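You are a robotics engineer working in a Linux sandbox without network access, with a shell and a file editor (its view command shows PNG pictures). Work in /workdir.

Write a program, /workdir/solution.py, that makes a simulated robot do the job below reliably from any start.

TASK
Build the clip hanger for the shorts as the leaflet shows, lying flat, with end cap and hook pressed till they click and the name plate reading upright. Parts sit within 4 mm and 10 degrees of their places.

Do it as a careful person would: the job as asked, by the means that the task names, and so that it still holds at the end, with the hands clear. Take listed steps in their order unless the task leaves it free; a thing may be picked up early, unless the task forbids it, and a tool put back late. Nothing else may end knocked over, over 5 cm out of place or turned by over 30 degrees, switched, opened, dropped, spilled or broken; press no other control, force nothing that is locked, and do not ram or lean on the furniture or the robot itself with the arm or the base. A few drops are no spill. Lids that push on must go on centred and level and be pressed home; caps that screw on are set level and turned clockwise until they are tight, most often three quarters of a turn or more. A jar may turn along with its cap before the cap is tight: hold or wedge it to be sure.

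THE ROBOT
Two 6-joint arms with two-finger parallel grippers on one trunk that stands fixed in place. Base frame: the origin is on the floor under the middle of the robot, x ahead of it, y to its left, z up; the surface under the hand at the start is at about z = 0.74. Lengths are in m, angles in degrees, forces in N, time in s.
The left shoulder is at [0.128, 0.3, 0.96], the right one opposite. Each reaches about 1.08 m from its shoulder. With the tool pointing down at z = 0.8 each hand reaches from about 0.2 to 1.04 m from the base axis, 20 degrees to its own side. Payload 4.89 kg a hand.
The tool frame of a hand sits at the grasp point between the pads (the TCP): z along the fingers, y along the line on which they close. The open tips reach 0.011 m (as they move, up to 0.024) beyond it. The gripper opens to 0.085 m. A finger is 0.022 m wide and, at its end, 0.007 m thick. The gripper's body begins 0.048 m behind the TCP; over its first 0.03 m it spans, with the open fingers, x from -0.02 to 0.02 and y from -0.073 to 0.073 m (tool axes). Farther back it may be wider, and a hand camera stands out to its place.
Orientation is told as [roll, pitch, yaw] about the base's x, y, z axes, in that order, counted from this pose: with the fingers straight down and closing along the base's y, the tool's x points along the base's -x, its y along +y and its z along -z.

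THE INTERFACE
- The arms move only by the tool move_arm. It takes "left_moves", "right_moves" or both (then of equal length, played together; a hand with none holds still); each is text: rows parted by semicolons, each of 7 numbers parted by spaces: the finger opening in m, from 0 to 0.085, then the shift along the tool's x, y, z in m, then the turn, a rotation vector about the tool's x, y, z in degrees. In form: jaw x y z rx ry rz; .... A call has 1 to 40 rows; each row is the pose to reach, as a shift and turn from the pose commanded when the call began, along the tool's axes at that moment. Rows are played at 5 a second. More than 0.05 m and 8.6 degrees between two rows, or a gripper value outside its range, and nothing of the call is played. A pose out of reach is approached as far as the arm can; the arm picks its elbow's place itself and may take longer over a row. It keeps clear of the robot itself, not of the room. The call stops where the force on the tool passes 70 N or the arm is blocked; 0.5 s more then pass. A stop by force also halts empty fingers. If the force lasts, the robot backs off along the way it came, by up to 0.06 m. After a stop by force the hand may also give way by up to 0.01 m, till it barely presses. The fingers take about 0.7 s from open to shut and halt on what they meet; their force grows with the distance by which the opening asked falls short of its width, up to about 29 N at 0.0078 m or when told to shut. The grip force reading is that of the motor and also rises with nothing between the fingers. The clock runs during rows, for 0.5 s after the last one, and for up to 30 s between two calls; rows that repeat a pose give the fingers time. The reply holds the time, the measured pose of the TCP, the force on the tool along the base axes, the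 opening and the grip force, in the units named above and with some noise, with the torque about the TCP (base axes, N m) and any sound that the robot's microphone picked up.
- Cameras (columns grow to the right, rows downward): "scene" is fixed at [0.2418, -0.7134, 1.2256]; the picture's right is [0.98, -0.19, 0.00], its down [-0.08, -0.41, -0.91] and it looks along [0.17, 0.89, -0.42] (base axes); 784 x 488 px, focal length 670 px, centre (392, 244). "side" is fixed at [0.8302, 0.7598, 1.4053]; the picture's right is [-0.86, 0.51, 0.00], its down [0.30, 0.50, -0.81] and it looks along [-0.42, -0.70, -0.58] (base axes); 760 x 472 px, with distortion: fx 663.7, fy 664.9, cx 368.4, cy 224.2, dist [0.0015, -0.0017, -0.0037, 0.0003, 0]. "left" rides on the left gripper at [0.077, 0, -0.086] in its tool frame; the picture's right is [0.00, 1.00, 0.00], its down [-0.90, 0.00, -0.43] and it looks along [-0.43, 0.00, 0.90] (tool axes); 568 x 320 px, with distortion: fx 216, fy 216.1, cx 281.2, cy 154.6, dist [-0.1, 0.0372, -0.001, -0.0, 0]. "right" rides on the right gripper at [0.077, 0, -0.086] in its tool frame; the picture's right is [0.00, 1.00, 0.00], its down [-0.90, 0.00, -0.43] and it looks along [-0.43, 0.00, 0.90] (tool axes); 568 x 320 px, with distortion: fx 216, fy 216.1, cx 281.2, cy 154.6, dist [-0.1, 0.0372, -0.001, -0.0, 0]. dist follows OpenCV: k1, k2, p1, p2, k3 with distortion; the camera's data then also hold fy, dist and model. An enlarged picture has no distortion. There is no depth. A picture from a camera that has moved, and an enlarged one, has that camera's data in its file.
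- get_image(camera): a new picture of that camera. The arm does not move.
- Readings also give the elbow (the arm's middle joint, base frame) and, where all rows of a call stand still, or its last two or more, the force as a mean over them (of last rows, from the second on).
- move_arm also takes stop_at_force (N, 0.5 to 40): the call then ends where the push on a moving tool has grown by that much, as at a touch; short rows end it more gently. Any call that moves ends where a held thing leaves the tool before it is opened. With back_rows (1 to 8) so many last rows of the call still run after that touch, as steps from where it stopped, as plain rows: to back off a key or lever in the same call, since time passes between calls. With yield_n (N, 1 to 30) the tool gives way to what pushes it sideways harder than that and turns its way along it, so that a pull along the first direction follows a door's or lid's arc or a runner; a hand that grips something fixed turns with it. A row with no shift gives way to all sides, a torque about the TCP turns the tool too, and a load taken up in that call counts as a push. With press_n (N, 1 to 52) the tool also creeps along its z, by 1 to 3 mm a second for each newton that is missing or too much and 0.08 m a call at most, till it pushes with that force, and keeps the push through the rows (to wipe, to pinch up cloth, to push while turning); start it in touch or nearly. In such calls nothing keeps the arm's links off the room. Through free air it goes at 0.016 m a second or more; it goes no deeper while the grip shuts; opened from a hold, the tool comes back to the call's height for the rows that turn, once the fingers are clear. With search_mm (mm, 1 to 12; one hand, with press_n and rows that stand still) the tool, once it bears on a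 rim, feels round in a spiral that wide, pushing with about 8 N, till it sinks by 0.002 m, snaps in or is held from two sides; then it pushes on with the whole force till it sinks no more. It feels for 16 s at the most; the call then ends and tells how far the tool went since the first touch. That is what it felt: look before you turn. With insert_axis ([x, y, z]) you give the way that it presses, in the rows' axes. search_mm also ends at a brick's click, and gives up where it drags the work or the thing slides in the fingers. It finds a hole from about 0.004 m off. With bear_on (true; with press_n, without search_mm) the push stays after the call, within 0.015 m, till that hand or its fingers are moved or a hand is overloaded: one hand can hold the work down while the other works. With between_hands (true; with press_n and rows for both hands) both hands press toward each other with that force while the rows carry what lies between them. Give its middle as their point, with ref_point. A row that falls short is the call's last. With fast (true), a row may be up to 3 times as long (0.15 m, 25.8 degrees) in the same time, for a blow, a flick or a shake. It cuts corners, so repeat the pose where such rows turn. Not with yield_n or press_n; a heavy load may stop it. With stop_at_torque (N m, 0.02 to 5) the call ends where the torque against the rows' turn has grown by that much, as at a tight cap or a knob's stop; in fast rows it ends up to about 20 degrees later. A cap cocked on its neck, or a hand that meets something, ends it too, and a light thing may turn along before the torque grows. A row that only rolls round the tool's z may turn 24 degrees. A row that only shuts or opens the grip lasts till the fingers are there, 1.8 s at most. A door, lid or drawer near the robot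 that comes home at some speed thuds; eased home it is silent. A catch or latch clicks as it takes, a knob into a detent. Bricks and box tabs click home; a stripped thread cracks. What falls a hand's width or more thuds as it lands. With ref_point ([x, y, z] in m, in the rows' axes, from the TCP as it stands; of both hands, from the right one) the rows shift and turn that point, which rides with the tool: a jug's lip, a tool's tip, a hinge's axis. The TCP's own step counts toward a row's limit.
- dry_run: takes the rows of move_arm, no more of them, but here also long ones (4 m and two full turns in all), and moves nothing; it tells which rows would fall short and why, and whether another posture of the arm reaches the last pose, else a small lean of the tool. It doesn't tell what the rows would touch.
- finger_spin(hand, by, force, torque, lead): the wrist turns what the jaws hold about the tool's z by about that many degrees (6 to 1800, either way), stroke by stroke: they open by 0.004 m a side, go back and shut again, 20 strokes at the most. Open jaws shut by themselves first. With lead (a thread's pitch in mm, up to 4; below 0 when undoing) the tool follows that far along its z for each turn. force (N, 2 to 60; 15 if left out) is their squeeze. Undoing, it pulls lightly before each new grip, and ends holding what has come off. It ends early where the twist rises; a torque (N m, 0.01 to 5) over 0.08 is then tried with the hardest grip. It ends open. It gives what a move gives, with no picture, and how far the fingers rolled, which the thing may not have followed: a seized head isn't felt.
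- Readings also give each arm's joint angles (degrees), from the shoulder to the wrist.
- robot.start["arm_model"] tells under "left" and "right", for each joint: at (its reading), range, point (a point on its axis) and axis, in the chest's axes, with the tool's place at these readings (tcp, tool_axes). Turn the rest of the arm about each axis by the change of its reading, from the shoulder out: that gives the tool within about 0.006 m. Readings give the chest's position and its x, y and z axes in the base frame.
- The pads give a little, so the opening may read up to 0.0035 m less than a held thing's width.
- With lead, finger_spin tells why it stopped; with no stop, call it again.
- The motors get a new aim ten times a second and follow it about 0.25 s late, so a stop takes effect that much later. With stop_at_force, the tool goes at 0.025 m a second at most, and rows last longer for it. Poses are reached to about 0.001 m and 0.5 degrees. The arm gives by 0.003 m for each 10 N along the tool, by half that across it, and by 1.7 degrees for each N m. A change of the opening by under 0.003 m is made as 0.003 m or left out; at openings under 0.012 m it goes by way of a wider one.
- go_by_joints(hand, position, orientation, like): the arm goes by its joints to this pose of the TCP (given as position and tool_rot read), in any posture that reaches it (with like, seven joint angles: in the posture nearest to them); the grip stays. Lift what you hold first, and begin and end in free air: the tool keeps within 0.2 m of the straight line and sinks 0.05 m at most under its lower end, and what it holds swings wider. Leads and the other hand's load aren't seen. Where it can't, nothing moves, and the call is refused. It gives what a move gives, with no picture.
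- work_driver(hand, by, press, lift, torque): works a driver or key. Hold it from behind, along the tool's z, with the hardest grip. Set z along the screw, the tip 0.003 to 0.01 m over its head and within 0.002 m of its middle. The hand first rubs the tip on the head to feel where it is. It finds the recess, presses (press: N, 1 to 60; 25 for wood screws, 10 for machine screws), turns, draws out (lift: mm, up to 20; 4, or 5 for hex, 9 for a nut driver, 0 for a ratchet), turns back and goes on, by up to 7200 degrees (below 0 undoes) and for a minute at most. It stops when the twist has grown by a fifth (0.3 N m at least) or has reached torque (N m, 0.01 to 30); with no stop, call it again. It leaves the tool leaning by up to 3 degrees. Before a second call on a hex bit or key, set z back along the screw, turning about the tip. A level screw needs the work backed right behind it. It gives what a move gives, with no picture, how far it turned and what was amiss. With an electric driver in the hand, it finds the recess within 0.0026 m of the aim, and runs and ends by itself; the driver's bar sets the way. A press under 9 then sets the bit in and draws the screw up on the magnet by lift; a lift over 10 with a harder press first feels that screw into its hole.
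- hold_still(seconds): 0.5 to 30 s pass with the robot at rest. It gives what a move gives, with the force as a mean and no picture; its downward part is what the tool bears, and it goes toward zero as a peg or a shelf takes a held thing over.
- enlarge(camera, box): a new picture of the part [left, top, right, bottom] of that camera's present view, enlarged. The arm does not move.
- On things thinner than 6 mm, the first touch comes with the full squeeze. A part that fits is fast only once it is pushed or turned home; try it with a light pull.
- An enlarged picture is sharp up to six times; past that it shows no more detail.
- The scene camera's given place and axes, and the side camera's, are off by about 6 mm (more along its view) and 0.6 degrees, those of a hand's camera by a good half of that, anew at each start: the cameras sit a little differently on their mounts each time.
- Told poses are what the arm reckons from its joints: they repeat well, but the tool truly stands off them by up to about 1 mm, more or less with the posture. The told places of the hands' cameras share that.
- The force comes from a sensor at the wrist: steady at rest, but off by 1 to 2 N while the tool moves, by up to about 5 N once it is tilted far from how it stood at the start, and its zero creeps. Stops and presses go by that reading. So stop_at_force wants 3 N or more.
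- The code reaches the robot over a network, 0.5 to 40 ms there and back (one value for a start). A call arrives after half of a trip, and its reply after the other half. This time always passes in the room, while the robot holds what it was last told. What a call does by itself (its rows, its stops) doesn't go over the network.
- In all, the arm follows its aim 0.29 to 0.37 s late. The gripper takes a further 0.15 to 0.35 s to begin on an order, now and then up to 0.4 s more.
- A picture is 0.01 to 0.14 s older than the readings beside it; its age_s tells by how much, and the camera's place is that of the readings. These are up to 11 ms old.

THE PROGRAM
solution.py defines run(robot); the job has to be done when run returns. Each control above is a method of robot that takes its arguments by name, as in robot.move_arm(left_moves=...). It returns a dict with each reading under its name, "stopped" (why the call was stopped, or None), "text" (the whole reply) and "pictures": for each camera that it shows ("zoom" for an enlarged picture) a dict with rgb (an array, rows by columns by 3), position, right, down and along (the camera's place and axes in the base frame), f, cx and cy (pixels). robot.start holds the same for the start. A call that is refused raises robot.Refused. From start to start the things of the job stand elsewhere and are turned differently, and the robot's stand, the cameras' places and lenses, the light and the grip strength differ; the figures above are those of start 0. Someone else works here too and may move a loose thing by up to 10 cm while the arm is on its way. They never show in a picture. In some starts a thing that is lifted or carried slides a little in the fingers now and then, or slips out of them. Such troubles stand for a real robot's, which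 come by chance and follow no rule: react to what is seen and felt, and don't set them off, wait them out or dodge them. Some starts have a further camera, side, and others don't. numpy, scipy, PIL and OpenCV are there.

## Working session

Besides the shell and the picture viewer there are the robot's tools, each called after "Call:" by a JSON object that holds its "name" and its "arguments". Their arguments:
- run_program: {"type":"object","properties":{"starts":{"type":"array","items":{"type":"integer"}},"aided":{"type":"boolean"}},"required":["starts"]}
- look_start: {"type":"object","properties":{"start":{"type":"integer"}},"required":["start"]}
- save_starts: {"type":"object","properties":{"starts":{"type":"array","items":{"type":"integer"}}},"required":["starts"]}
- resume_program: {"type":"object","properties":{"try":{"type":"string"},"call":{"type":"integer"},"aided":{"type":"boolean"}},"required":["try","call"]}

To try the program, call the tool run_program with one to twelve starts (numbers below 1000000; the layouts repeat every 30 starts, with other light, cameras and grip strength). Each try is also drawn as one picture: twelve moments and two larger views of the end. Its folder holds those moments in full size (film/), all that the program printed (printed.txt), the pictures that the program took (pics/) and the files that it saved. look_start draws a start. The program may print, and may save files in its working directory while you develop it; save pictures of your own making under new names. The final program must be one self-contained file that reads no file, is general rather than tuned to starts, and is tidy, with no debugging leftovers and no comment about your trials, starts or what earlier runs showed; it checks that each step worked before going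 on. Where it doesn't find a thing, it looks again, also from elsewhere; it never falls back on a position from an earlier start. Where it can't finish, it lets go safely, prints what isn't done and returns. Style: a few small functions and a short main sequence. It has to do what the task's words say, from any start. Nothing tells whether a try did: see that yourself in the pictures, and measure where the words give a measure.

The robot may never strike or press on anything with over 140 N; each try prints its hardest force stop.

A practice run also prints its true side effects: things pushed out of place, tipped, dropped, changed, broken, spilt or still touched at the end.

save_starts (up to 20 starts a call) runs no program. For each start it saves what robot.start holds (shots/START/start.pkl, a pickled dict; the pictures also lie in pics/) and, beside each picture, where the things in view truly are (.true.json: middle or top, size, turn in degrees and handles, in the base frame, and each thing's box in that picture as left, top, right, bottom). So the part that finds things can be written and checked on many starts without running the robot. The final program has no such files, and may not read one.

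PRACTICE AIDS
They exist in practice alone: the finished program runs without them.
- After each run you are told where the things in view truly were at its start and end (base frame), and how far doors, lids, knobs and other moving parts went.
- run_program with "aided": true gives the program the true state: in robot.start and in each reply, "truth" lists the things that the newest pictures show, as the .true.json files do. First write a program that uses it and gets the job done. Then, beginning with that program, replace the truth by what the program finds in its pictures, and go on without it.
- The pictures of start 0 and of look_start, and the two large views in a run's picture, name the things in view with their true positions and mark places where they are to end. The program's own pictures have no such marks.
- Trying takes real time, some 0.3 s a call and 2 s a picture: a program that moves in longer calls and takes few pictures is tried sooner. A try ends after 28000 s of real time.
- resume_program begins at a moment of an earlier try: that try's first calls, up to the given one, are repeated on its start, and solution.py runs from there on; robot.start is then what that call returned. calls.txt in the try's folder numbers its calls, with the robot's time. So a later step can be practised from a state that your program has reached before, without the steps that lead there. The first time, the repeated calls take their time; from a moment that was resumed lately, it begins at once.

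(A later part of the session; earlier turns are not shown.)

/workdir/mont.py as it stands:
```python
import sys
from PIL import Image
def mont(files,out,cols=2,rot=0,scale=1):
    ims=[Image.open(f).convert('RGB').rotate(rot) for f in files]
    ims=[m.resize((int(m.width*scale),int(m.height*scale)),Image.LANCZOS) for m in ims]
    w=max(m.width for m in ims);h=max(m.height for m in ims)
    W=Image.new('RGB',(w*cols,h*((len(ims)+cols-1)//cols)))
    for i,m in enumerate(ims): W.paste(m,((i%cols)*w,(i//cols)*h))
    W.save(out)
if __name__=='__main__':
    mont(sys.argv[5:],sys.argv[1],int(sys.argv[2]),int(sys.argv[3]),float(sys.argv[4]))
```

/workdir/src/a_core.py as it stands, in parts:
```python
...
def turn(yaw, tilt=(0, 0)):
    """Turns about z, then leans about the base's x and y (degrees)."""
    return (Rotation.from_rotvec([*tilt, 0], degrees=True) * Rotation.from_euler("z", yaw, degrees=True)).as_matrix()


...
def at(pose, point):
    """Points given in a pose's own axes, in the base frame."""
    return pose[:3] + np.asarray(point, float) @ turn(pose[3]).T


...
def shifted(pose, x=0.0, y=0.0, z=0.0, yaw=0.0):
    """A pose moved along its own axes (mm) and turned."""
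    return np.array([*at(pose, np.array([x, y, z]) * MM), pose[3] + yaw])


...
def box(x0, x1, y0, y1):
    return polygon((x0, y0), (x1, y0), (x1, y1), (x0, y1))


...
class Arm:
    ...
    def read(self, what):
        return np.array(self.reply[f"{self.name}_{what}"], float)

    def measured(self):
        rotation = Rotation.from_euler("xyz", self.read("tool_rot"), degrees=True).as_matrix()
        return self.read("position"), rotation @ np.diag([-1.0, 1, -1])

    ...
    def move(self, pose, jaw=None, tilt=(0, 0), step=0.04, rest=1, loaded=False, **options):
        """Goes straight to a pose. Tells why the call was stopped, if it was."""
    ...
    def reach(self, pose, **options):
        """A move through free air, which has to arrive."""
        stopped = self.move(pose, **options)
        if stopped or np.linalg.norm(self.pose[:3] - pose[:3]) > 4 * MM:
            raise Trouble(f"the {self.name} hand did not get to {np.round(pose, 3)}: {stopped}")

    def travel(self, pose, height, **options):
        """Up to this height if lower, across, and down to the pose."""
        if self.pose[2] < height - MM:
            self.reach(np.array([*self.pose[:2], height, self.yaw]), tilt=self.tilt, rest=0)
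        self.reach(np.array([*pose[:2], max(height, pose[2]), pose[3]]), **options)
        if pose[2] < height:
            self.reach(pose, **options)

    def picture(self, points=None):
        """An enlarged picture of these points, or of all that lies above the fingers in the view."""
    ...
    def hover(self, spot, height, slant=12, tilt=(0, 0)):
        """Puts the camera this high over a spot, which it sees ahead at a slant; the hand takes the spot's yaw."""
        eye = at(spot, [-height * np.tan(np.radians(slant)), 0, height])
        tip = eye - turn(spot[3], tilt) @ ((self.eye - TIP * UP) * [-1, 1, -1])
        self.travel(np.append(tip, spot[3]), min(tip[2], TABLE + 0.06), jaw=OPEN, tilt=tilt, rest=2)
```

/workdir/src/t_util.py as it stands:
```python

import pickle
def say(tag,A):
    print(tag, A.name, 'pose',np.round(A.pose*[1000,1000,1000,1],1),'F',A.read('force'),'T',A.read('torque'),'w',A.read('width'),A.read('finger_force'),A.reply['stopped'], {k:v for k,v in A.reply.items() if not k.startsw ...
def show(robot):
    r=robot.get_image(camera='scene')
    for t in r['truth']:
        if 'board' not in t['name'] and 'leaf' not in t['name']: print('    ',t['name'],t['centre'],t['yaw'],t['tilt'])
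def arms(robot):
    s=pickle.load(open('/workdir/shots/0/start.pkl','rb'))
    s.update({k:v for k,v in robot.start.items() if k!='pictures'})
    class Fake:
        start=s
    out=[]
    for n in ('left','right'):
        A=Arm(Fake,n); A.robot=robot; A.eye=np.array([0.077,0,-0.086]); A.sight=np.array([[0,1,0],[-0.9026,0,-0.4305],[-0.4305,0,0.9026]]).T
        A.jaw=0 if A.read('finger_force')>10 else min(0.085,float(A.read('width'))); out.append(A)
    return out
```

```bash
cd /workdir && head -48 runs/011_start0/printed.txt | cut -c1-260; python mont.py pics/a.png 2 180 1.3 runs/011_start0/pics/*zoom*.png; tail -4 runs/011_start0/calls.txt
```

```text
over left pose [420.  226.8 764.1  -0. ] F [-0.7 -0.1  0. ] T [-0.01 -0.11  0.  ] w 0.0 23.8 None {'t': 160.6}
press left pose [ 4.200e+02  2.267e+02  7.634e+02 -1.000e-01] F [-2.9  1.  11.9] T [0.   0.06 0.  ] w 0.0 19.3 None {'t': 162.7}
nger_force: 28.7
right_joint angles: [28.6, 22.4, 0.0, 127.5, 150.3, 90.2, -61.3]
right_elbow: [0.1991, -0.336, 1.3529]
left joints allow a turn about the tool's z of: [180.0, -160.0]
chest position: [-0.0002, 0.0, 0.9599]
chest axes: [[1.0, 0.0, 0.0002], [0.0, 1.0, 0.0001], [-0.0002, -0.0001, 1.0]]
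behind right pose [ 400.  -107.1  748.5   90. ] F [ 0.5  0.2 -0.2] T [-0.03  0.07  0.01] w 0.0 23.4 None {'t': 168.1}
 left pose [ 4.200e+02  2.267e+02  7.634e+02 -1.000e-01] F [-2.9  1.  11.9] T [0.   0.06 0.  ] w 0.0 19.3 None {'t': 162.7}
home right pose [399.4 -97.8 748.7  90. ] F [ 0.8 -0.9  0. ] T [0.03 0.06 0.  ] w 0.0 23.4 stopped in row 7 (right hand): the force on the tool changed by as much as was asked; the commanded pose now lies on the row's line, as far along as the tool got {'t': 1
left left pose [ 4.200e+02  2.267e+02  7.634e+02 -1.000e-01] F [-3.   0.8 12.1] T [ 0.01  0.02 -0.01] w 0.0 18.8 stopped in row 7 (right hand): the force on the tool changed by as much as was asked; the commanded pose now lies on the row's line, as far along a
left up left pose [ 4.196e+02  2.266e+02  7.881e+02 -1.000e-01] F [0.1 0.4 0.3] T [-0.06  0.01 -0.01] w 0.03 0.0 None {'t': 171.3}
     waistband clip [0.39, 0.203, 0.754] -90.0 0
     waistband clip [0.39, -0.041, 0.754] -90.0 0
     non-slip sleeve [0.4, 0.081, 0.754] -171.0 90
     hanger rod [0.4, 0.081, 0.753] -180.0 90
     size cube [0.53, -0.069, 0.754] -90.0 90
     name plate [0.577, -0.215, 0.752] 149.0 0
     rod end cap [0.322, 0.33, 0.753] 90.0 90
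     swivel hook [0.534, 0.32, 0.756] -90.0 90
     wooden hanger frame [0.441, 0.083, 0.754] -90.0 90
grip left pose [321.9 333.8 747.8  90.1] F [-0.1 -0.2  0.4] T [ 0.01 -0.02 -0.01] w 0.0152 28.8 None {'t': 179.3}
cap 16 left pose [400.  265.5 749.2  90. ] F [-0.4  0.1  0.4] T [-0.01 -0.07  0.  ] w 0.0152 29.0 None {'t': 184.6}
     R [0.9, 0.0, -0.8] [0.3998, -0.0978, 0.7727] [0.4003, 0.2659, 0.773] chest axes: [[1.0, 0.0, 0.0], [0.0, 1.0, 0.0], [0.0, 0.0, 1.0]]
cap 12 left pose [400.  261.5 749.2  90. ] F [-0.1 -0.1  0. ] T [-0.01 -0.03 -0.03] w 0.0152 28.4 None {'t': 186.3}
     R [0.9, 0.1, -0.5] [0.3998, -0.0978, 0.7727] [0.3999, 0.2615, 0.773] chest axes: [[1.0, 0.0, 0.0], [0.0, 1.0, 0.0], [0.0, 0.0, 1.0]]
cap 10 left pose [400.  259.5 749.2  90. ] F [ 0.   1.  -0.2] T [-0.12  0.   -0.02] w 0.0152 28.9 None {'t': 187.8}
     R [0.5, -0.4, -0.7] [0.3998, -0.0979, 0.7727] [0.3996, 0.2595, 0.773] chest axes: [[1.0, 0.0, 0.0], [0.0, 1.0, 0.0], [0.0, 0.0, 1.0]]
cap 8 left pose [400.  257.5 749.2  90. ] F [-0.2  0.1 -0.2] T [-0.02 -0.03  0.01] w 0.0152 28.9 None {'t': 189.2}
     R [0.7, 0.0, -0.6] [0.3998, -0.0978, 0.7727] [0.4002, 0.2579, 0.7727] chest axes: [[1.0, 0.0, 0.0], [0.0, 1.0, 0.0], [0.0, 0.0, 1.0]]
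cap 6 left pose [400.  255.5 749.2  90. ] F [ 0.2  0.  -0.2] T [ 0.   -0.01  0.  ] w 0.0152 28.7 None {'t': 190.8}
     R [0.8, -0.3, -0.2] [0.3998, -0.0979, 0.7727] [0.3997, 0.2557, 0.7725] chest axes: [[1.0, 0.0, 0.0], [0.0, 1.0, 0.0], [0.0, 0.0, 1.0]]
cap 4 left pose [400.  253.5 749.2  90. ] F [-0.1  0.1 -0.5] T [-0.02 -0.01 -0.01] w 0.0152 28.7 None {'t': 192.2}
     R [0.8, -0.3, -0.3] [0.3998, -0.0978, 0.7727] [0.4003, 0.2533, 0.7726] chest axes: [[1.0, 0.0, 0.0], [0.0, 1.0, 0.0], [0.0, 0.0, 1.0]]
cap 2 left pose [400.  251.5 749.2  90. ] F [ 0.1  0.6 -0.7] T [ 0.04  0.01 -0.02] w 0.0152 29.0 None {'t': 193.7}
     R [0.4, -0.8, -0.5] [0.3998, -0.098, 0.7727] [0.4, 0.2518, 0.7731] chest axes: [[1.0, 0.0, 0.0], [0.0, 1.0, 0.0], [0.0, 0.0, 1.0]]
cap 0 left pose [400.  249.5 749.2  90. ] F [-0.2  4.1 -0.7] T [ 0.05 -0.07 -0.03] w 0.0152 29.2 None {'t': 195.2}
     R [0.3, -3.5, -0.1] [0.3998, -0.0987, 0.7727] [0.3999, 0.2508, 0.773] chest axes: [[1.0, 0.0, 0.0], [0.0, 1.0, 0.0], [0.0, 0.0, 1.0]]
cap -2 left pose [400.  247.5 749.2  90. ] F [0.  8.6 0. ] T [ 0.07 -0.04 -0.02] w 0.0152 28.6 None {'t': 196.7}
     R [0.5, -7.1, 0.4] [0.4, -0.0998, 0.7726] [0.4001, 0.2497, 0.7729] chest axes: [[1.0, 0.0, 0.0], [0.0, 1.0, 0.0], [0.0, 0.0, 1.0]]
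cap -4 left pose [400.  245.5 749.2  90. ] F [-0.2 11.4 -0.1] T [ 0.14 -0.02 -0.02] w 0.0152 28.7 None {'t': 198.2}
     R [0.5, -9.4, 0.9] [0.3999, -0.1004, 0.7727] [0.4009, 0.2487, 0.7729] chest axes: [[1.0, 0.0, 0.0], [0.0, 1.0, 0.0], [0.0, 0.0, 1.0]]
cap -6 left pose [400.  243.5 749.2  90. ] F [-1.  11.8 -0.7] T [ 0.28 -0.09 -0.05] w 0.0152 28.8 None {'t': 199.7, 'heard': 'snap'}
     R [0.7, -10.4, 1.4] [0.4, -0.1008, 0.7727] [0.4001, 0.2476, 0.7727] heard: snap
cap -8 left pose [400.  241.5 749.2  90. ] F [-0.5 16.   0.1] T [ 0.21 -0.02 -0.05] w 0.0155 28.5 None {'t': 201.2}
     R [0.9, -13.1, 1.5] [0.3999, -0.1018, 0.7728] [0.4006, 0.2463, 0.7727] chest axes: [[1.0, 0.0, 0.0], [0.0, 1.0, -0.0001], [0.0, 0.0001, 1.0]]
     waistband clip [0.39, 0.204, 0.754] -90.0 0
116 199.7 s move_arm
117 201.2 s move_arm
118 201.2 s enlarge
119 201.3 s get_image
```

View /workdir/pics/a.png

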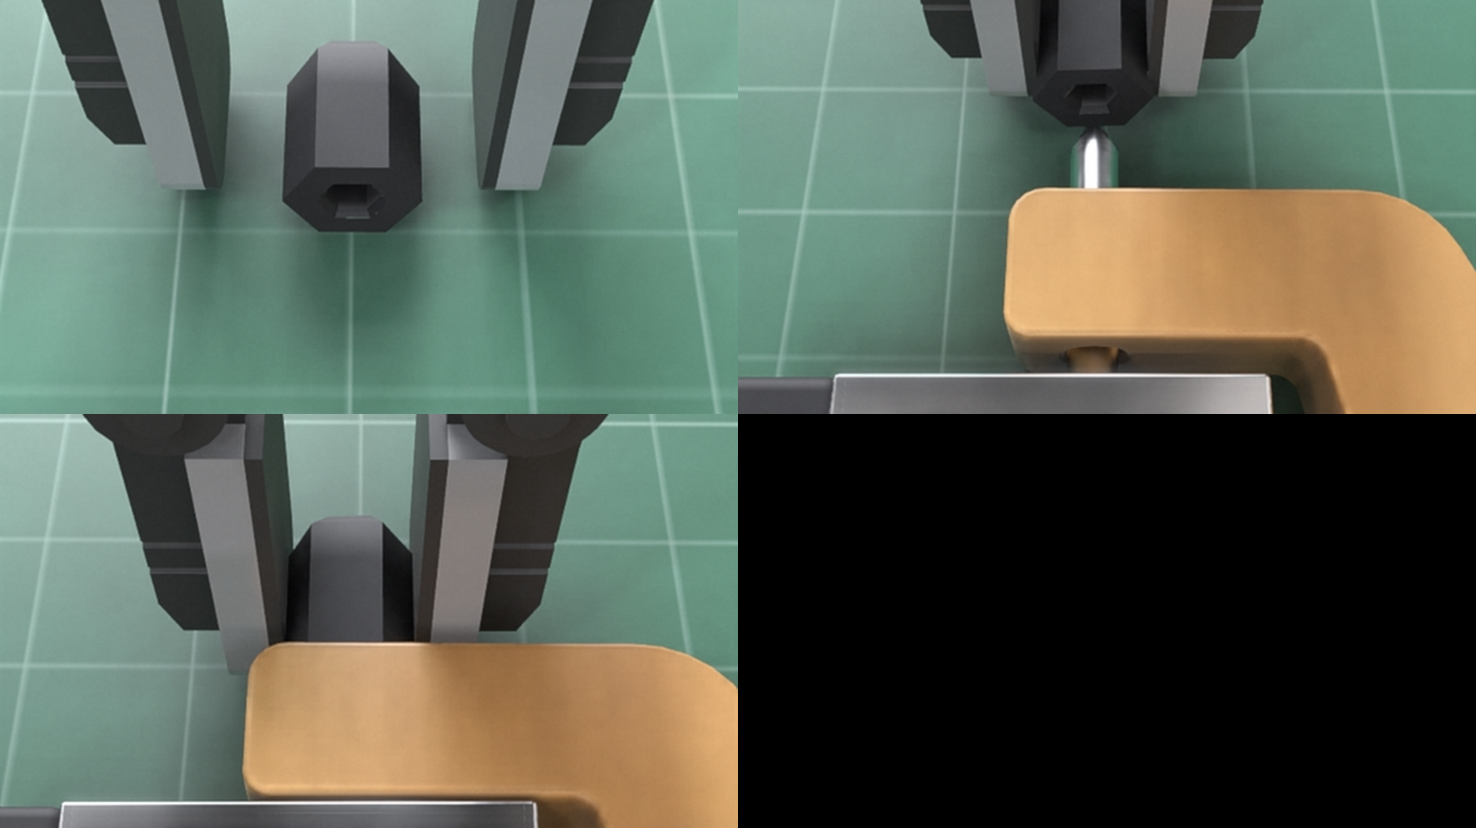

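```bash
cd /workdir && cat > src/t_mech4.py <<'EOF'
def carry(A,src,dst,w,H=0.785):
    A.travel(src,H,jaw=w+0.014); say('down',A)
    A.move(A.pose,jaw=0,rest=4); say('grip',A)
    A.travel(shifted(dst,z=20),H)
    A.move(dst,stop_at_force=4,step=0.005); say('set',A)
    A.move(A.pose,jaw=w+0.008,rest=3); say('open',A)
    A.reach(shifted(A.pose,z=50))
def run(robot):
    L,R=arms(robot)
    Z=0.746
    F=np.array([0.441,0.080,Z,0])
    L.move(shifted(L.pose,x=4),loaded=True); say('relax',L)
    L.move(L.pose,jaw=0.026,rest=3); L.travel(np.array([0.42,0.5,1.0,0]),0.85)
    R.move(shifted(R.pose,x=-5)); R.reach(shifted(R.pose,z=40))
    show(robot)
    carry(R,np.array([0.530+0.004,-0.0695,Z+0.003,0]),shifted(F,62.7,0,3),0.016)
    show(robot)
    R.travel(shifted(F,-66,0,2.5),0.79,jaw=0.04,tilt=(0,-15)); say('back',R)
    R.move(shifted(F,-59,0,2.5),tilt=(0,-15),step=0.003); say('back',R)
    hook=np.array([0.534,0.32,Z+0.010,0])
    L.travel(shifted(hook,-7,0,-5.5),0.80,jaw=0.024); L.picture(at(hook,box(-60,30,-30,30)))
    L.move(L.pose,jaw=0,rest=4); say('grip',L)
    L.travel(shifted(F,83+36,0,2.5),0.785,rest=2); L.picture(at(shifted(F,60,0,8),box(-30,30,-30,30)))
    show(robot)
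    for v in (30,24,18,14,10,6,4,2,0,-2,-4,-6,-8,-10):
        s=L.move(shifted(F,83+v,0,2.5),step=0.002,rest=2,loaded=True); say(f'hook {v}',L); print('     R',L.reply['right_force'],L.reply['right_position'],L.reply['left_position'])
        if abs(L.read('force')[0])>28 or 'heard' in L.reply: break
    L.picture(at(shifted(F,60,0,8),box(-30,30,-30,30)))
    L.move(shifted(L.pose,x=2),loaded=True); say('relax',L)
    L.move(L.pose,jaw=0.026,rest=3); L.travel(np.array([0.42,0.5,1.0,0]),0.85)
    R.move(shifted(R.pose,x=-5),tilt=R.tilt); R.reach(shifted(R.pose,z=40),tilt=R.tilt)
    show(robot)
    R.hover(shifted(F,30,0,8),0.25); R.picture()
EOF
cat src/a_core.py src/t_util.py src/t_mech4.py > solution.py
```

```text
(no output)
```

Call:
{"name": "resume_program", "arguments": {"try": "011_start0", "call": 117, "aided": true}}

```text
start 0: the program ran to its end; ended at 277 s after 54 calls; force stops 0; side effects: none; picture: runs/012_start0/film.png
truly, at the start (base frame, m): waistband clip middle [0.373, 0.288, 0.754], turned -163.0 degrees; waistband clip middle [0.226, -0.075, 0.754], turned 176.0 degrees; non-slip sleeve middle [0.317, 0.11, 0.754], turned 178.0 degrees; hanger rod middle [0.262, 0.06, 0.759], turned -180.0 degrees; size cube middle [0.41, -0.16, 0.754], turned -90.0 degrees; name plate middle [0.577, -0.215, 0.752], turned 149.0 degrees; rod end cap middle [0.322, 0.33, 0.753], turned 90.0 degrees; swivel hook middle [0.534, 0.32, 0.756], turned -90.0 degrees; wooden hanger frame middle [0.44, 0.08, 0.754], turned -90.0 degrees; clip hanger leaflet middle [0.771, 0.079, 0.873], turned -87.0 degrees; green project board middle [0.432, 0.08, 0.75], turned -90.0 degrees
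truly, at the end (base frame, m): waistband clip middle [0.39, 0.205, 0.754], turned -91.0 degrees; waistband clip middle [0.388, -0.04, 0.754], turned -91.0 degrees; non-slip sleeve middle [0.4, 0.083, 0.754], turned 180.0 degrees; hanger rod middle [0.399, 0.081, 0.753], turned 180.0 degrees; size cube middle [0.497, 0.08, 0.754], turned -93.0 degrees; name plate middle [0.577, -0.215, 0.752], turned 149.0 degrees; rod end cap middle [0.401, 0.247, 0.753], turned 179.0 degrees; swivel hook middle [0.53, 0.076, 0.759], turned -95.0 degrees; wooden hanger frame middle [0.439, 0.083, 0.754], turned -91.0 degrees; green project board middle [0.432, 0.08, 0.75], turned -90.0 degrees; clip hanger leaflet middle [0.771, 0.079, 0.873], turned -87.0 degrees
0.0797, 0.7713] [0.5417, 0.079, 0.7765]
hook 10 left pose [534.   80.  748.5   0. ] F [ 7.1 -0.7 17.9] T [ 0.03  0.17 -0.01] w 0.005 25.7 None {'t': 250.4}
     R [0.8, -0.6, -0.7] [0.3756, 0.0797, 0.7713] [0.5376, 0.0791, 0.7767]
hook 6 left pose [530.   80.  748.5   0. ] F [ 8.1 -0.5 18. ] T [-0.01  0.15 -0.01] w 0.005 25.9 None {'t': 252.1}
     R [1.0, -0.7, -0.3] [0.3756, 0.0797, 0.7713] [0.5345, 0.0795, 0.7766]
hook 4 left pose [528.   80.  748.5   0. ] F [ 7.1 -0.1 18.5] T [-0.04  0.18 -0.02] w 0.005 25.6 None {'t': 253.6}
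     R [0.9, -0.4, -0.2] [0.3756, 0.0797, 0.7713] [0.5321, 0.0793, 0.7765]
hook 2 left pose [526.   80.  748.5   0. ] F [ 7.3 -0.5 18.7] T [-0.04  0.15 -0.01] w 0.005 25.8 None {'t': 255.1}
     R [0.9, -0.5, -0.1] [0.3756, 0.0797, 0.7713] [0.5298, 0.0795, 0.7765]
hook 0 left pose [524.   80.  748.5   0. ] F [ 6.1 -0.5 19.4] T [-0.02  0.08 -0.02] w 0.005 26.3 None {'t': 256.6}
     R [1.1, -0.5, -0.3] [0.3756, 0.0797, 0.7713] [0.5279, 0.0797, 0.7767]
hook -2 left pose [522.   80.  748.5   0. ] F [ 6.8 -0.6 18.9] T [-0.05  0.07 -0.02] w 0.005 26.1 None {'t': 258.1}
     R [1.0, -0.7, -0.4] [0.3756, 0.0797, 0.7713] [0.5257, 0.0794, 0.7765]
hook -4 left pose [520.   80.  748.5   0. ] F [ 6.2 -0.5 19.1] T [ 0.    0.07 -0.01] w 0.005 25.7 None {'t': 259.6}
     R [0.7, -0.1, 0.0] [0.3756, 0.0797, 0.7713] [0.524, 0.0797, 0.7767]
hook -6 left pose [518.   80.  748.5   0. ] F [ 7.8  0.8 18.6] T [-0.01  0.11 -0.02] w 0.005 25.5 None {'t': 261.1}
     R [0.9, -0.3, -0.3] [0.3756, 0.0797, 0.7713] [0.522, 0.0795, 0.7766]
hook -8 left pose [516.   80.  748.5   0. ] F [ 7.7 -0.2 18.1] T [-0.04  0.1  -0.02] w 0.005 25.5 None {'t': 262.6}
     R [-1.4, -0.8, -0.1] [0.3752, 0.0798, 0.7716] [0.5205, 0.0798, 0.7766]
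hook -10 left pose [514.   80.  748.5   0. ] F [ 8.9  0.9 17.6] T [ 0.    0.08 -0.03] w 0.005 26.0 None {'t': 264.1}
     R [-3.7, -1.0, -0.1] [0.3744, 0.0794, 0.7715] [0.5193, 0.0794, 0.7768]
relax left pose [516.   80.  748.5   0. ] F [ 5.7  0.  18.2] T [ 0.01  0.08 -0.01] w 0.005 25.9 None {'t': 265.2}
     waistband clip [0.39, 0.205, 0.754] -91.0 0
     waistband clip [0.388, -0.04, 0.754] -91.0 0
     non-slip sleeve [0.4, 0.083, 0.754] 180.0 90
     hanger rod [0.399, 0.081, 0.753] 180.0 90
     size cube [0.497, 0.08, 0.754] -93.0 90
     name plate [0.577, -0.215, 0.752] 149.0 0
     rod end cap [0.401, 0.247, 0.753] 179.0 90
     swivel hook [0.53, 0.076, 0.759] -95.0 102
     wooden hanger frame [0.439, 0.083, 0.754] -91.0 90
```

```bash
cd /workdir && head -48 runs/012_start0/printed.txt | cut -c1-260; python mont.py pics/a.png 2 180 1.3 runs/012_start0/pics/*zoom*.png; cat runs/012_start0/calls.txt | tail -56 | tr '\n' ';'
```

```text
relax left pose [400.8 250.6 748.7  90.1] F [-0.6  8.5 -1.1] T [ 0.21 -0.12 -0.04] w 0.0155 28.4 None {'t': 202.3}
     waistband clip [0.397, 0.205, 0.754] -92.0 0
     waistband clip [0.39, -0.04, 0.754] -90.0 0
     non-slip sleeve [0.403, 0.083, 0.754] -21.0 90
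     hanger rod [0.403, 0.081, 0.753] 179.0 90
     size cube [0.53, -0.069, 0.754] -90.0 90
     name plate [0.577, -0.215, 0.752] 149.0 0
     rod end cap [0.407, 0.247, 0.753] 178.0 90
     swivel hook [0.534, 0.32, 0.756] -90.0 90
     wooden hanger frame [0.443, 0.083, 0.754] -91.0 90
down right pose [533.9 -69.5 748.9  -0. ] F [ 0.2  0.4 -0.4] T [-0.04  0.04  0.01] w 0.03 0.0 None {'t': 216.1}
grip right pose [ 5.338e+02 -6.950e+01  7.488e+02 -1.000e-01] F [ 0.3  0.3 -0.5] T [-0.04  0.06  0.02] w 0.0158 28.9 None {'t': 218.2}
set right pose [ 5.045e+02  8.030e+01  7.646e+02 -1.000e-01] F [ 0.3 -0.1  0.5] T [0.03 0.04 0.01] w 0.0158 28.5 stopped in row 3 (right hand): the force on the tool changed by as much as was asked; the commanded pose now lies on the row's line, as far along a
open right pose [ 5.045e+02  8.020e+01  7.646e+02 -1.000e-01] F [ 0.3 -0.1 -0.5] T [0.04 0.05 0.01] w 0.0241 0.1 None {'t': 224.6}
     waistband clip [0.397, 0.205, 0.754] -92.0 0
     waistband clip [0.39, -0.04, 0.754] -90.0 0
     non-slip sleeve [0.403, 0.083, 0.754] -20.0 90
     hanger rod [0.403, 0.081, 0.753] 179.0 90
     size cube [0.529, 0.081, 0.754] -90.0 90
     name plate [0.577, -0.215, 0.752] 149.0 0
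     rod end cap [0.407, 0.247, 0.753] 178.0 90
     swivel hook [0.534, 0.32, 0.756] -90.0 90
     wooden hanger frame [0.443, 0.083, 0.754] -91.0 90
back right pose [3.748e+02 7.980e+01 7.484e+02 1.000e-01] F [ 0.8 -0.7 -0.3] T [0.11 0.13 0.03] w 0.0399 0.1 None {'t': 228.9}
back right pose [3.820e+02 7.990e+01 7.484e+02 1.000e-01] F [ 0.3 -0.1 -0.2] T [0.02 0.05 0.01] w 0.0399 0.1 None {'t': 230.4}
grip left pose [ 5.269e+02  3.196e+02  7.505e+02 -1.000e-01] F [0.2 0.2 0.2] T [-0.03  0.01  0.01] w 0.005 25.9 None {'t': 236.5}
     waistband clip [0.397, 0.205, 0.754] -92.0 0
     waistband clip [0.39, -0.04, 0.754] -90.0 0
     non-slip sleeve [0.403, 0.083, 0.754] -7.0 90
     hanger rod [0.403, 0.081, 0.753] 179.0 90
     size cube [0.529, 0.08, 0.754] -90.0 88
     name plate [0.577, -0.215, 0.752] 149.0 0
     rod end cap [0.407, 0.247, 0.753] 178.0 90
     swivel hook [0.569, 0.08, 0.758] -90.0 100
     wooden hanger frame [0.443, 0.083, 0.754] -91.0 90
hook 30 left pose [554.   80.  748.5   0. ] F [ 6.1  0.4 16.1] T [0.02 0.08 0.  ] w 0.005 25.7 None {'t': 243.2}
     R [0.7, -0.3, 0.0] [0.3756, 0.0797, 0.7713] [0.557, 0.0795, 0.776]
hook 24 left pose [548.   80.  748.5   0. ] F [ 7.5 -0.5 16.5] T [-0.04  0.09 -0.02] w 0.005 25.8 None {'t': 245.1}
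     R [1.1, -0.5, -0.4] [0.3756, 0.0797, 0.7713] [0.5513, 0.0793, 0.7761]
hook 18 left pose [542.   80.  748.5   0. ] F [ 5.6  0.7 16.3] T [-0.04  0.04  0.01] w 0.005 26.4 None {'t': 247.0}
     R [0.9, -0.4, -0.1] [0.3756, 0.0797, 0.7713] [0.5455, 0.0788, 0.7762]
hook 14 left pose [538.   80.  748.5   0. ] F [ 5.5 -0.1 18.5] T [-0.04  0.09  0.01] w 0.005 25.9 None {'t': 248.7}
     R [0.8, -0.5, -0.3] [0.3756, 0.0797, 0.7713] [0.5417, 0.079, 0.7765]
hook 10 left pose [534.   80.  748.5   0. ] F [ 7.1 -0.7 17.9] T [ 0.03  0.17 -0.01] w 0.005 25.7 None {'t': 250.4}
     R [0.8, -0.6, -0.7] [0.3756, 0.0797, 0.7713] [0.5376, 0.0791, 0.7767]
hook 6 left pose [530.   80.  748.5   0. ] F [ 8.1 -0.5 18. ] T [-0.01  0.15 -0.01] w 0.005 25.9 None {'t': 252.1}
     R [1.0, -0.7, -0.3] [0.3756, 0.0797, 0.7713] [0.5345, 0.0795, 0.7766]
hook 4 left pose [528.   80.  748.5   0. ] F [ 7.1 -0.1 18.5] T [-0.04  0.18 -0.02] w 0.005 25.6 None {'t': 253.6}
116 199.7 s move_arm;117 201.2 s move_arm;118 202.3 s move_arm;119 204.2 s move_arm;120 205.5 s move_arm;121 209.0 s move_arm;122 210.1 s move_arm;123 211.4 s move_arm;124 211.4 s get_image;125 215.0 s move_arm;126 216.1 s move_arm;127 218.2 s move_arm;128 219.1 s move_arm;129 220.8 s move_arm;130 221.8 s move_arm;131 223.1 s move_arm;132 224.6 s move_arm;133 225.9 s move_arm;134 225.9 s get_image;135 227.6 s move_arm;136 228.9 s move_arm;137 230.4 s move_arm;138 232.9 s move_arm;139 234.2 s move_arm;140 234.2 s enlarge;141 236.5 s move_arm;142 237.4 s move_arm;143 239.9 s move_arm;144 241.2 s move_arm;145 241.2 s enlarge;146 241.3 s get_image;147 243.2 s move_arm;148 245.1 s move_arm;149 247.0 s move_arm;150 248.7 s move_arm;151 250.4 s move_arm;152 252.1 s move_arm;153 253.6 s move_arm;154 255.1 s move_arm;155 256.6 s move_arm;156 258.1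 s move_arm;157 259.6 s move_arm;158 261.1 s move_arm;159 262.6 s move_arm;160 264.1 s move_arm;161 264.1 s enlarge;162 265.2 s move_arm;163 267.1 s move_arm;164 268.4 s move_arm;165 271.7 s move_arm;166 272.8 s move_arm;167 274.1 s move_arm;168 274.1 s get_image;169 275.0 s move_arm;170 276.9 s move_arm;171 277.0 s enlarge;
```

View /workdir/pics/a.png

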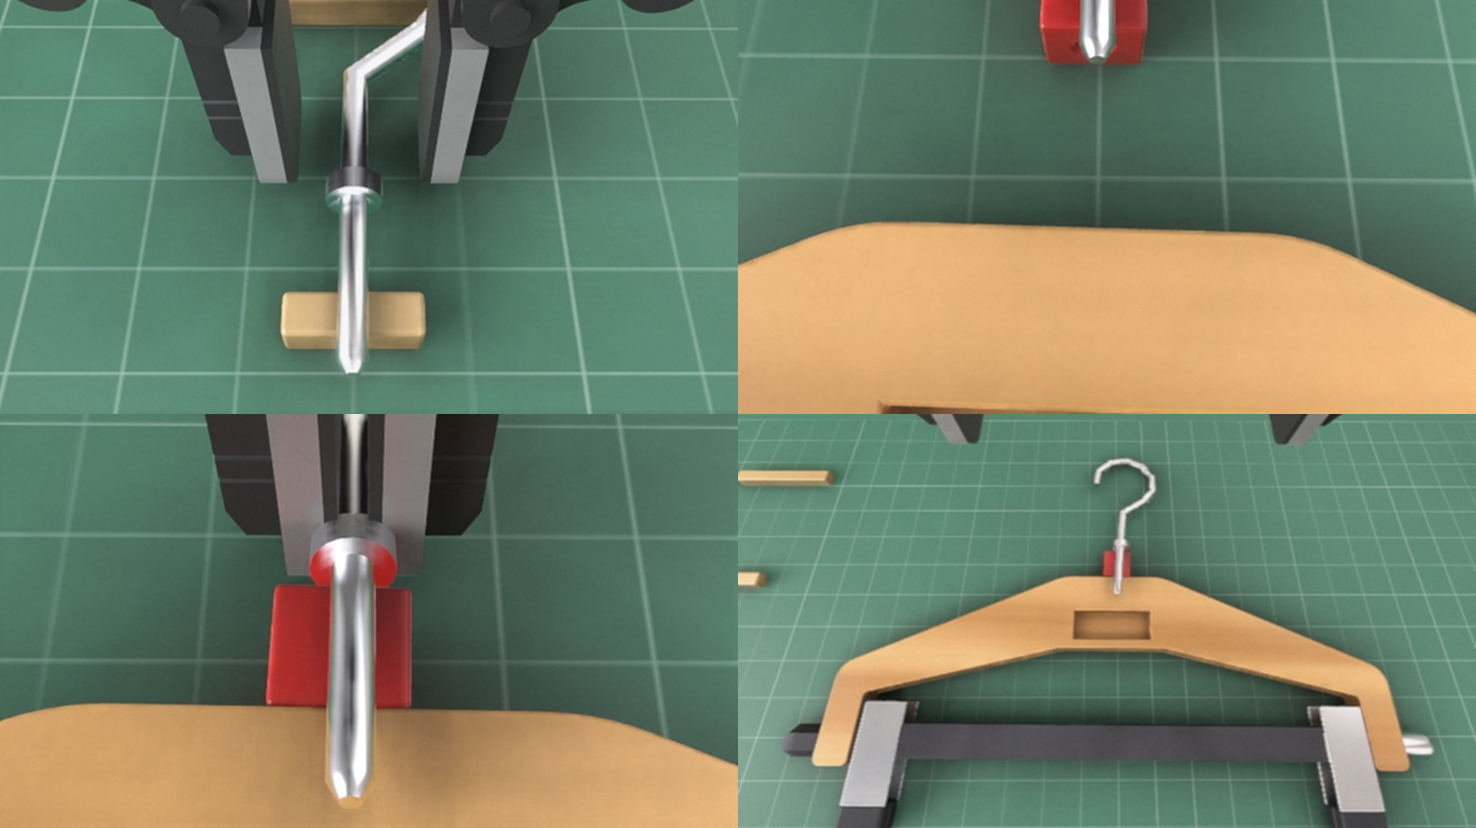

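```bash
cd /workdir && python - <<'EOF'
s=open('src/t_mech4.py').read()
a=s.index("    F=np.array"); b=s.index("    carry(R")
s=s[:a]+"    F=np.array([0.4432,0.083,Z,-1.4])\n"+s[b:]
s+='''    plate=np.array([0.577,-0.215,Z,149])
    R.travel(shifted(plate,0,0,6.5,-180),0.785,jaw=0.03); R.move(R.pose,jaw=0,rest=4); say('grip',R)
    R.travel(shifted(F,21,0,30,90),0.785); R.picture(at(shifted(F,21,0,16),box(-20,20,-30,30)))
'''
open('src/t_mech4.py','w').write(s)
EOF
cat src/a_core.py src/t_util.py src/t_mech4.py > solution.py
```

```text
(no output)
```

Call:
{"name": "resume_program", "arguments": {"try": "012_start0", "call": 123, "aided": true}}

```text
start 0: the program ran to its end; ended at 287 s after 54 calls; force stops 0; side effects: hanger plate is still touched; picture: runs/013_start0/film.png
truly, at the start (base frame, m): waistband clip middle [0.373, 0.288, 0.754], turned -163.0 degrees; waistband clip middle [0.226, -0.075, 0.754], turned 176.0 degrees; non-slip sleeve middle [0.317, 0.11, 0.754], turned 178.0 degrees; hanger rod middle [0.262, 0.06, 0.759], turned -180.0 degrees; size cube middle [0.41, -0.16, 0.754], turned -90.0 degrees; name plate middle [0.577, -0.215, 0.752], turned 149.0 degrees; rod end cap middle [0.322, 0.33, 0.753], turned 90.0 degrees; swivel hook middle [0.534, 0.32, 0.756], turned -90.0 degrees; wooden hanger frame middle [0.44, 0.08, 0.754], turned -90.0 degrees; clip hanger leaflet middle [0.771, 0.079, 0.873], turned -87.0 degrees; green project board middle [0.432, 0.08, 0.75], turned -90.0 degrees
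truly, at the end (base frame, m): waistband clip middle [0.394, 0.205, 0.754], turned -92.0 degrees; waistband clip middle [0.387, -0.039, 0.754], turned -92.0 degrees; non-slip sleeve middle [0.402, 0.083, 0.754], turned 179.0 degrees; hanger rod middle [0.401, 0.081, 0.753], turned 179.0 degrees; size cube middle [0.499, 0.081, 0.754], turned -92.0 degrees; name plate middle [0.465, 0.082, 0.775], turned -92.0 degrees; rod end cap middle [0.406, 0.247, 0.753], turned 178.0 degrees; swivel hook middle [0.534, 0.081, 0.753], turned -91.0 degrees; wooden hanger frame middle [0.441, 0.083, 0.754], turned -92.0 degrees; green project board middle [0.432, 0.08, 0.75], turned -90.0 degrees; clip hanger leaflet middle [0.771, 0.079, 0.873], turned -87.0 degrees
 0.  ] w 0.005 25.7 None {'t': 249.7}
     R [0.6, -0.9, 0.1] [0.3782, 0.0847, 0.7718] [0.5367, 0.0812, 0.7722]
hook 6 left pose [532.2  80.8 748.5  -1.4] F [ 0.4 -0.3 -0.9] T [ 0.05 -0.02 -0.02] w 0.005 25.4 None {'t': 251.1}
     R [0.5, -0.8, 0.3] [0.3782, 0.0847, 0.7718] [0.5327, 0.0812, 0.7728]
hook 4 left pose [530.2  80.9 748.5  -1.4] F [ 0.7  0.1 -1.2] T [-0.01  0.03  0.  ] w 0.005 25.5 None {'t': 252.4}
     R [0.2, -0.8, 0.2] [0.3782, 0.0847, 0.7718] [0.5308, 0.0815, 0.7725]
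hook 2 left pose [528.2  80.9 748.5  -1.4] F [ 0.   0.5 -1. ] T [-0.04 -0.03 -0.01] w 0.005 25.5 None {'t': 253.7}
     R [0.4, -0.8, 0.0] [0.3782, 0.0847, 0.7718] [0.5286, 0.0811, 0.7723]
hook 0 left pose [526.2  81.  748.5  -1.4] F [ 0.   0.2 -0.9] T [-0.02 -0.05 -0.01] w 0.005 25.9 None {'t': 255.0}
     R [0.5, -0.7, 0.2] [0.3782, 0.0847, 0.7718] [0.5268, 0.0814, 0.7729]
hook -2 left pose [524.2  81.  748.5  -1.4] F [ 1.5  0.3 -1. ] T [-0.03 -0.02 -0.01] w 0.005 25.5 None {'t': 256.3}
     R [0.3, -0.7, 0.3] [0.3782, 0.0847, 0.7718] [0.5249, 0.0819, 0.7722]
hook -4 left pose [522.2  81.1 748.5  -1.4] F [ 3.1  0.  -1.9] T [-0.04 -0.15 -0.02] w 0.005 25.5 None {'t': 257.6}
     R [-2.3, -0.6, 0.4] [0.3773, 0.0847, 0.7718] [0.5234, 0.0814, 0.7728]
hook -6 left pose [520.2  81.1 748.5  -1.4] F [ 5.6 -0.6 -1.9] T [-0.02 -0.16 -0.01] w 0.005 26.3 None {'t': 259.1}
     R [-4.1, -0.6, 0.8] [0.3765, 0.0846, 0.7716] [0.5225, 0.0812, 0.7731]
hook -8 left pose [518.2  81.2 748.5  -1.4] F [ 8.1 -0.1 -1.1] T [ 0.03 -0.25 -0.02] w 0.005 25.6 None {'t': 260.4}
     R [-6.0, -0.5, 0.9] [0.3761, 0.0848, 0.7719] [0.5214, 0.081, 0.7736]
hook -10 left pose [516.2  81.2 748.5  -1.4] F [10.9  0.5 -0.6] T [-0.07 -0.17 -0.03] w 0.005 25.6 None {'t': 261.7}
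     R [-8.6, -0.6, 1.4] [0.3755, 0.0849, 0.7718] [0.5205, 0.0809, 0.7739]
relax left pose [518.2  81.2 748.5  -1.4] F [ 6.6  0.1 -1.2] T [-0.11 -0.25 -0.02] w 0.005 25.4 None {'t': 262.8}
     waistband clip [0.394, 0.205, 0.754] -92.0 0
     waistband clip [0.387, -0.039, 0.754] -92.0 0
     non-slip sleeve [0.402, 0.083, 0.754] 179.0 90
     hanger rod [0.401, 0.081, 0.753] 179.0 90
     size cube [0.499, 0.081, 0.754] -92.0 90
     name plate [0.577, -0.215, 0.752] 149.0 0
     rod end cap [0.406, 0.247, 0.753] 178.0 90
     swivel hook [0.534, 0.081, 0.753] -91.0 91
     wooden hanger frame [0.441, 0.083, 0.754] -92.0 90
grip right pose [ 577.  -215.1  752.6  -30.9] F [ 0.3  0.4 -0.3] T [-0.06  0.05  0.02] w 0.0149 28.7 None {'t': 280.7}
```

```bash
cd /workdir && head -34 runs/013_start0/printed.txt | cut -c1-200; python mont.py pics/a.png 2 180 1.2 runs/013_start0/pics/*zoom*.png; cat runs/013_start0/calls.txt | tail -56 | tr '\n' ';'
```

```text
down right pose [533.9 -69.6 748.8  -0. ] F [ 0.   0.1 -0.7] T [-0.01  0.    0.01] w 0.03 0.1 None {'t': 216.0}
grip right pose [ 5.339e+02 -6.970e+01  7.486e+02 -1.000e-01] F [ 0.   0.2 -0.7] T [-0.02  0.01  0.01] w 0.0158 28.9 None {'t': 217.7}
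set right pose [505.8  81.4 749.   -1.3] F [ 0.4 -0.8  0. ] T [0.12 0.07 0.03] w 0.0158 28.2 None {'t': 223.3}
open right pose [505.7  81.4 749.   -1.3] F [ 0.4 -0.2  0. ] T [0.05 0.07 0.02] w 0.0244 0.1 None {'t': 225.2}
     waistband clip [0.397, 0.205, 0.754] -92.0 0
     waistband clip [0.39, -0.04, 0.754] -90.0 0
     non-slip sleeve [0.403, 0.083, 0.754] -21.0 90
     hanger rod [0.403, 0.081, 0.753] 179.0 90
     size cube [0.502, 0.082, 0.754] -91.0 90
     name plate [0.577, -0.215, 0.752] 149.0 0
     rod end cap [0.407, 0.247, 0.753] 178.0 90
     swivel hook [0.534, 0.32, 0.756] -90.0 90
     wooden hanger frame [0.443, 0.083, 0.754] -91.0 90
back right pose [377.3  84.7 748.5  -1.4] F [ 0.5 -0.4 -0.5] T [0.06 0.07 0.01] w 0.0403 0.0 None {'t': 229.6}
back right pose [384.3  84.5 748.5  -1.4] F [ 0.3  0.1 -0.4] T [-0.02  0.03 -0.02] w 0.0403 0.1 None {'t': 231.1}
grip left pose [5.272e+02 3.203e+02 7.501e+02 1.000e-01] F [-0.6 -0.3  0.2] T [ 0.04 -0.1   0.  ] w 0.005 25.6 None {'t': 236.6}
     waistband clip [0.397, 0.205, 0.754] -92.0 0
     waistband clip [0.39, -0.04, 0.754] -90.0 0
     non-slip sleeve [0.403, 0.083, 0.754] -24.0 90
     hanger rod [0.403, 0.081, 0.753] 179.0 90
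     size cube [0.502, 0.082, 0.754] -91.0 90
     name plate [0.577, -0.215, 0.752] 149.0 0
     rod end cap [0.407, 0.247, 0.753] 178.0 90
     swivel hook [0.57, 0.08, 0.755] -91.0 90
     wooden hanger frame [0.443, 0.083, 0.754] -91.0 90
hook 30 left pose [556.2  80.2 748.5  -1.4] F [ 0.5 -0.2 -0.3] T [ 0.03  0.07 -0.01] w 0.005 26.6 None {'t': 243.1}
     R [0.2, -0.8, 0.2] [0.3782, 0.0847, 0.7718] [0.5562, 0.0804, 0.7728]
hook 24 left pose [550.2  80.4 748.5  -1.4] F [ 0.3  0.5 -0.1] T [-0.09  0.04 -0.02] w 0.005 26.2 None {'t': 245.0}
     R [0.1, -1.0, 0.2] [0.3782, 0.0847, 0.7718] [0.5502, 0.0805, 0.7721]
hook 18 left pose [544.2  80.5 748.5  -1.4] F [-0.2  0.3  0.1] T [-0.06 -0.05  0.  ] w 0.005 25.5 None {'t': 246.7}
     R [0.1, -0.5, 0.1] [0.3782, 0.0847, 0.7718] [0.5444, 0.081, 0.773]
hook 14 left pose [540.2  80.6 748.5  -1.4] F [-0.7 -0.1 -0.3] T [ 0.01 -0.1   0.  ] w 0.005 25.3 None {'t': 248.2}
     R [0.6, -0.8, 0.4] [0.3782, 0.0847, 0.7718] [0.5406, 0.0805, 0.7727]
hook 10 left pose [536.2  80.7 748.5  -1.4] F [ 0.5 -0.4 -0.7] T [ 0.07 -0.07  0.  ] w 0.005 25.7 None {'t': 249.7}
122 210.1 s move_arm;123 211.4 s move_arm;124 214.9 s move_arm;125 216.0 s move_arm;126 217.7 s move_arm;127 218.6 s move_arm;128 220.3 s move_arm;129 221.4 s move_arm;130 223.3 s move_arm;131 225.2 s move_arm;132 226.5 s move_arm;133 226.5 s get_image;134 228.2 s move_arm;135 229.6 s move_arm;136 231.1 s move_arm;137 233.6 s move_arm;138 234.8 s move_arm;139 234.9 s enlarge;140 236.6 s move_arm;141 237.5 s move_arm;142 240.0 s move_arm;143 241.3 s move_arm;144 241.3 s enlarge;145 241.4 s get_image;146 243.1 s move_arm;147 245.0 s move_arm;148 246.7 s move_arm;149 248.2 s move_arm;150 249.7 s move_arm;151 251.1 s move_arm;152 252.4 s move_arm;153 253.7 s move_arm;154 255.0 s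 move_arm;155 256.3 s move_arm;156 257.6 s move_arm;157 259.1 s move_arm;158 260.4 s move_arm;159 261.7 s move_arm;160 261.7 s enlarge;161 262.8 s move_arm;162 264.7 s move_arm;163 266.0 s move_arm;164 269.3 s move_arm;165 270.4 s move_arm;166 271.7 s move_arm;167 271.8 s get_image;168 272.7 s move_arm;169 274.6 s move_arm;170 274.6 s enlarge;171 277.3 s move_arm;172 278.4 s move_arm;173 280.7 s move_arm;174 281.6 s move_arm;175 286.3 s move_arm;176 287.4 s move_arm;177 287.4 s enlarge;
```

View /workdir/pics/a.png

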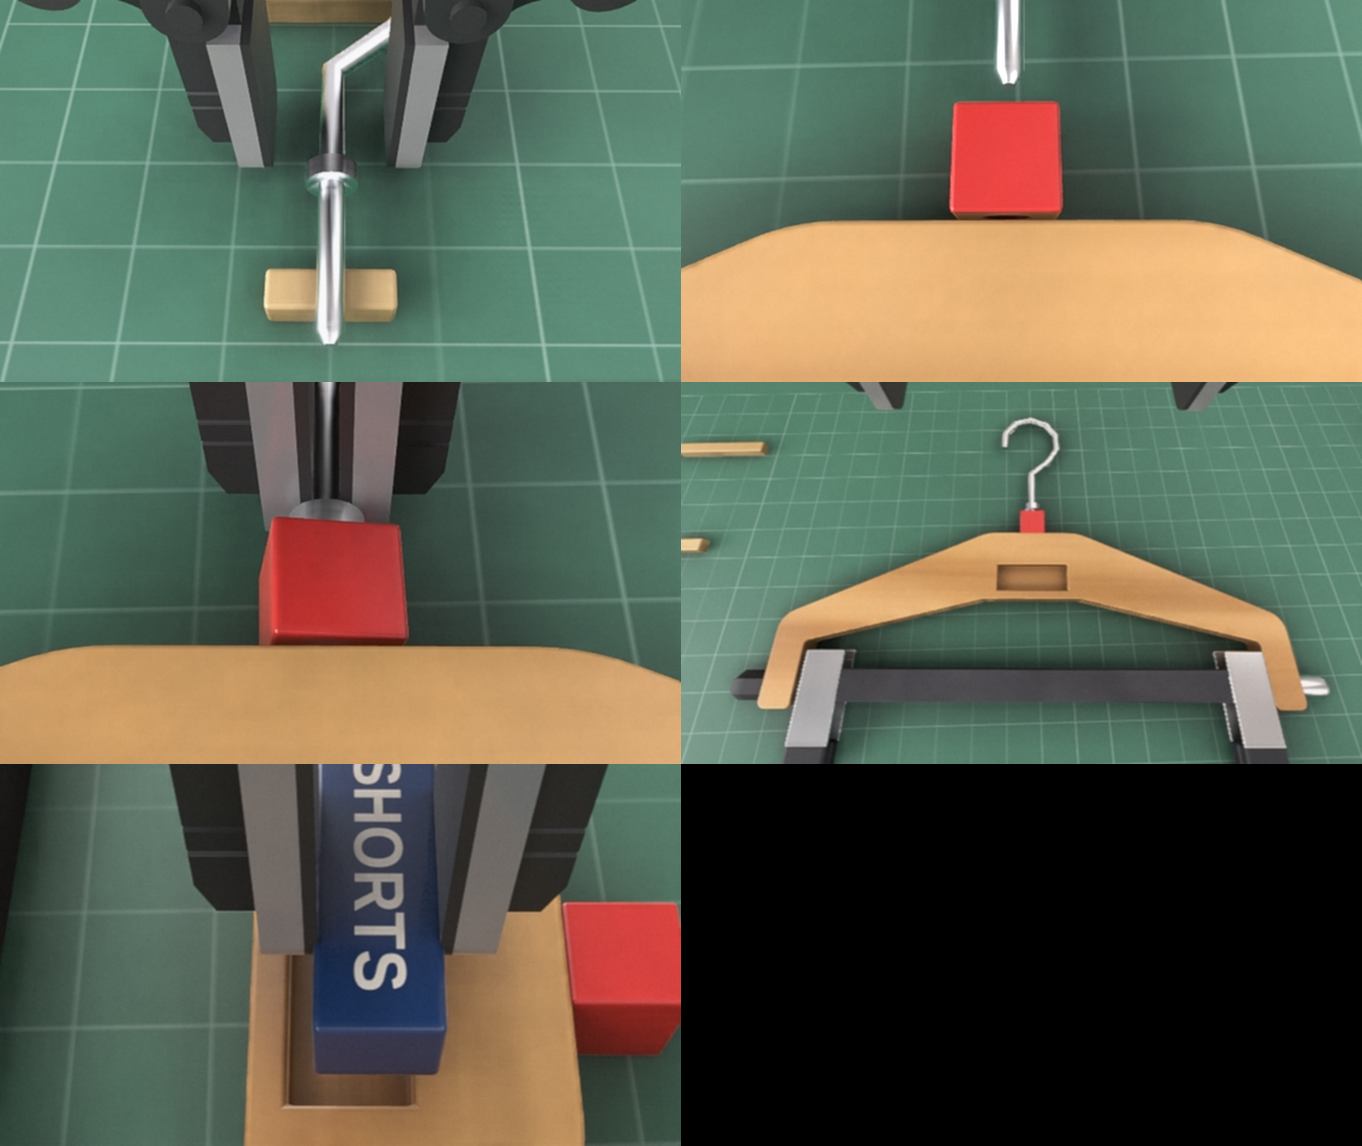

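```bash
cd /workdir && cat > src/t_mech5.py <<'EOF'
def run(robot):
    L,R=arms(robot)
    Z=0.746
    F=np.array([0.4432,0.083,Z,-1.4])
    L.tcp,L.axes=shifted(F,83-10,0,2.5+24)[:3],turn(-1.4)@np.diag([-1.,1,-1]); L.yaw=-1.4
    R.tilt=np.array([0,-15.]); R.yaw=-1.4
    for v in range(-12,-40,-2):
        s=L.move(shifted(F,83+v,0,2.5),step=0.002,rest=2,loaded=True); say(f'hook {v}',L); print('     R',L.reply['right_force'],L.reply['right_position'],L.reply['left_position'],L.reply['left_tool_rot'],L.reply['right_tool_rot'])
        if abs(L.read('force')[0])>30 or 'heard' in L.reply: break
    show(robot)
    L.picture(at(shifted(F,60,0,8),box(-30,30,-30,30)))
    L.move(shifted(F,83-3,0,2.5),step=0.002,loaded=True); say('relax',L)
    L.move(L.pose,jaw=0.026,rest=3); L.travel(np.array([0.42,0.5,1.0,0]),0.85)
    R.reply=L.reply; R.tcp,R.axes=R.measured()
    R.move(shifted(R.pose,x=-5),tilt=R.tilt); R.reach(shifted(R.pose,z=40),tilt=R.tilt)
    show(robot)
    R.hover(shifted(F,30,0,8),0.25); R.picture()
EOF
cat src/a_core.py src/t_util.py src/t_mech5.py > solution.py
```

```text
(no output)
```

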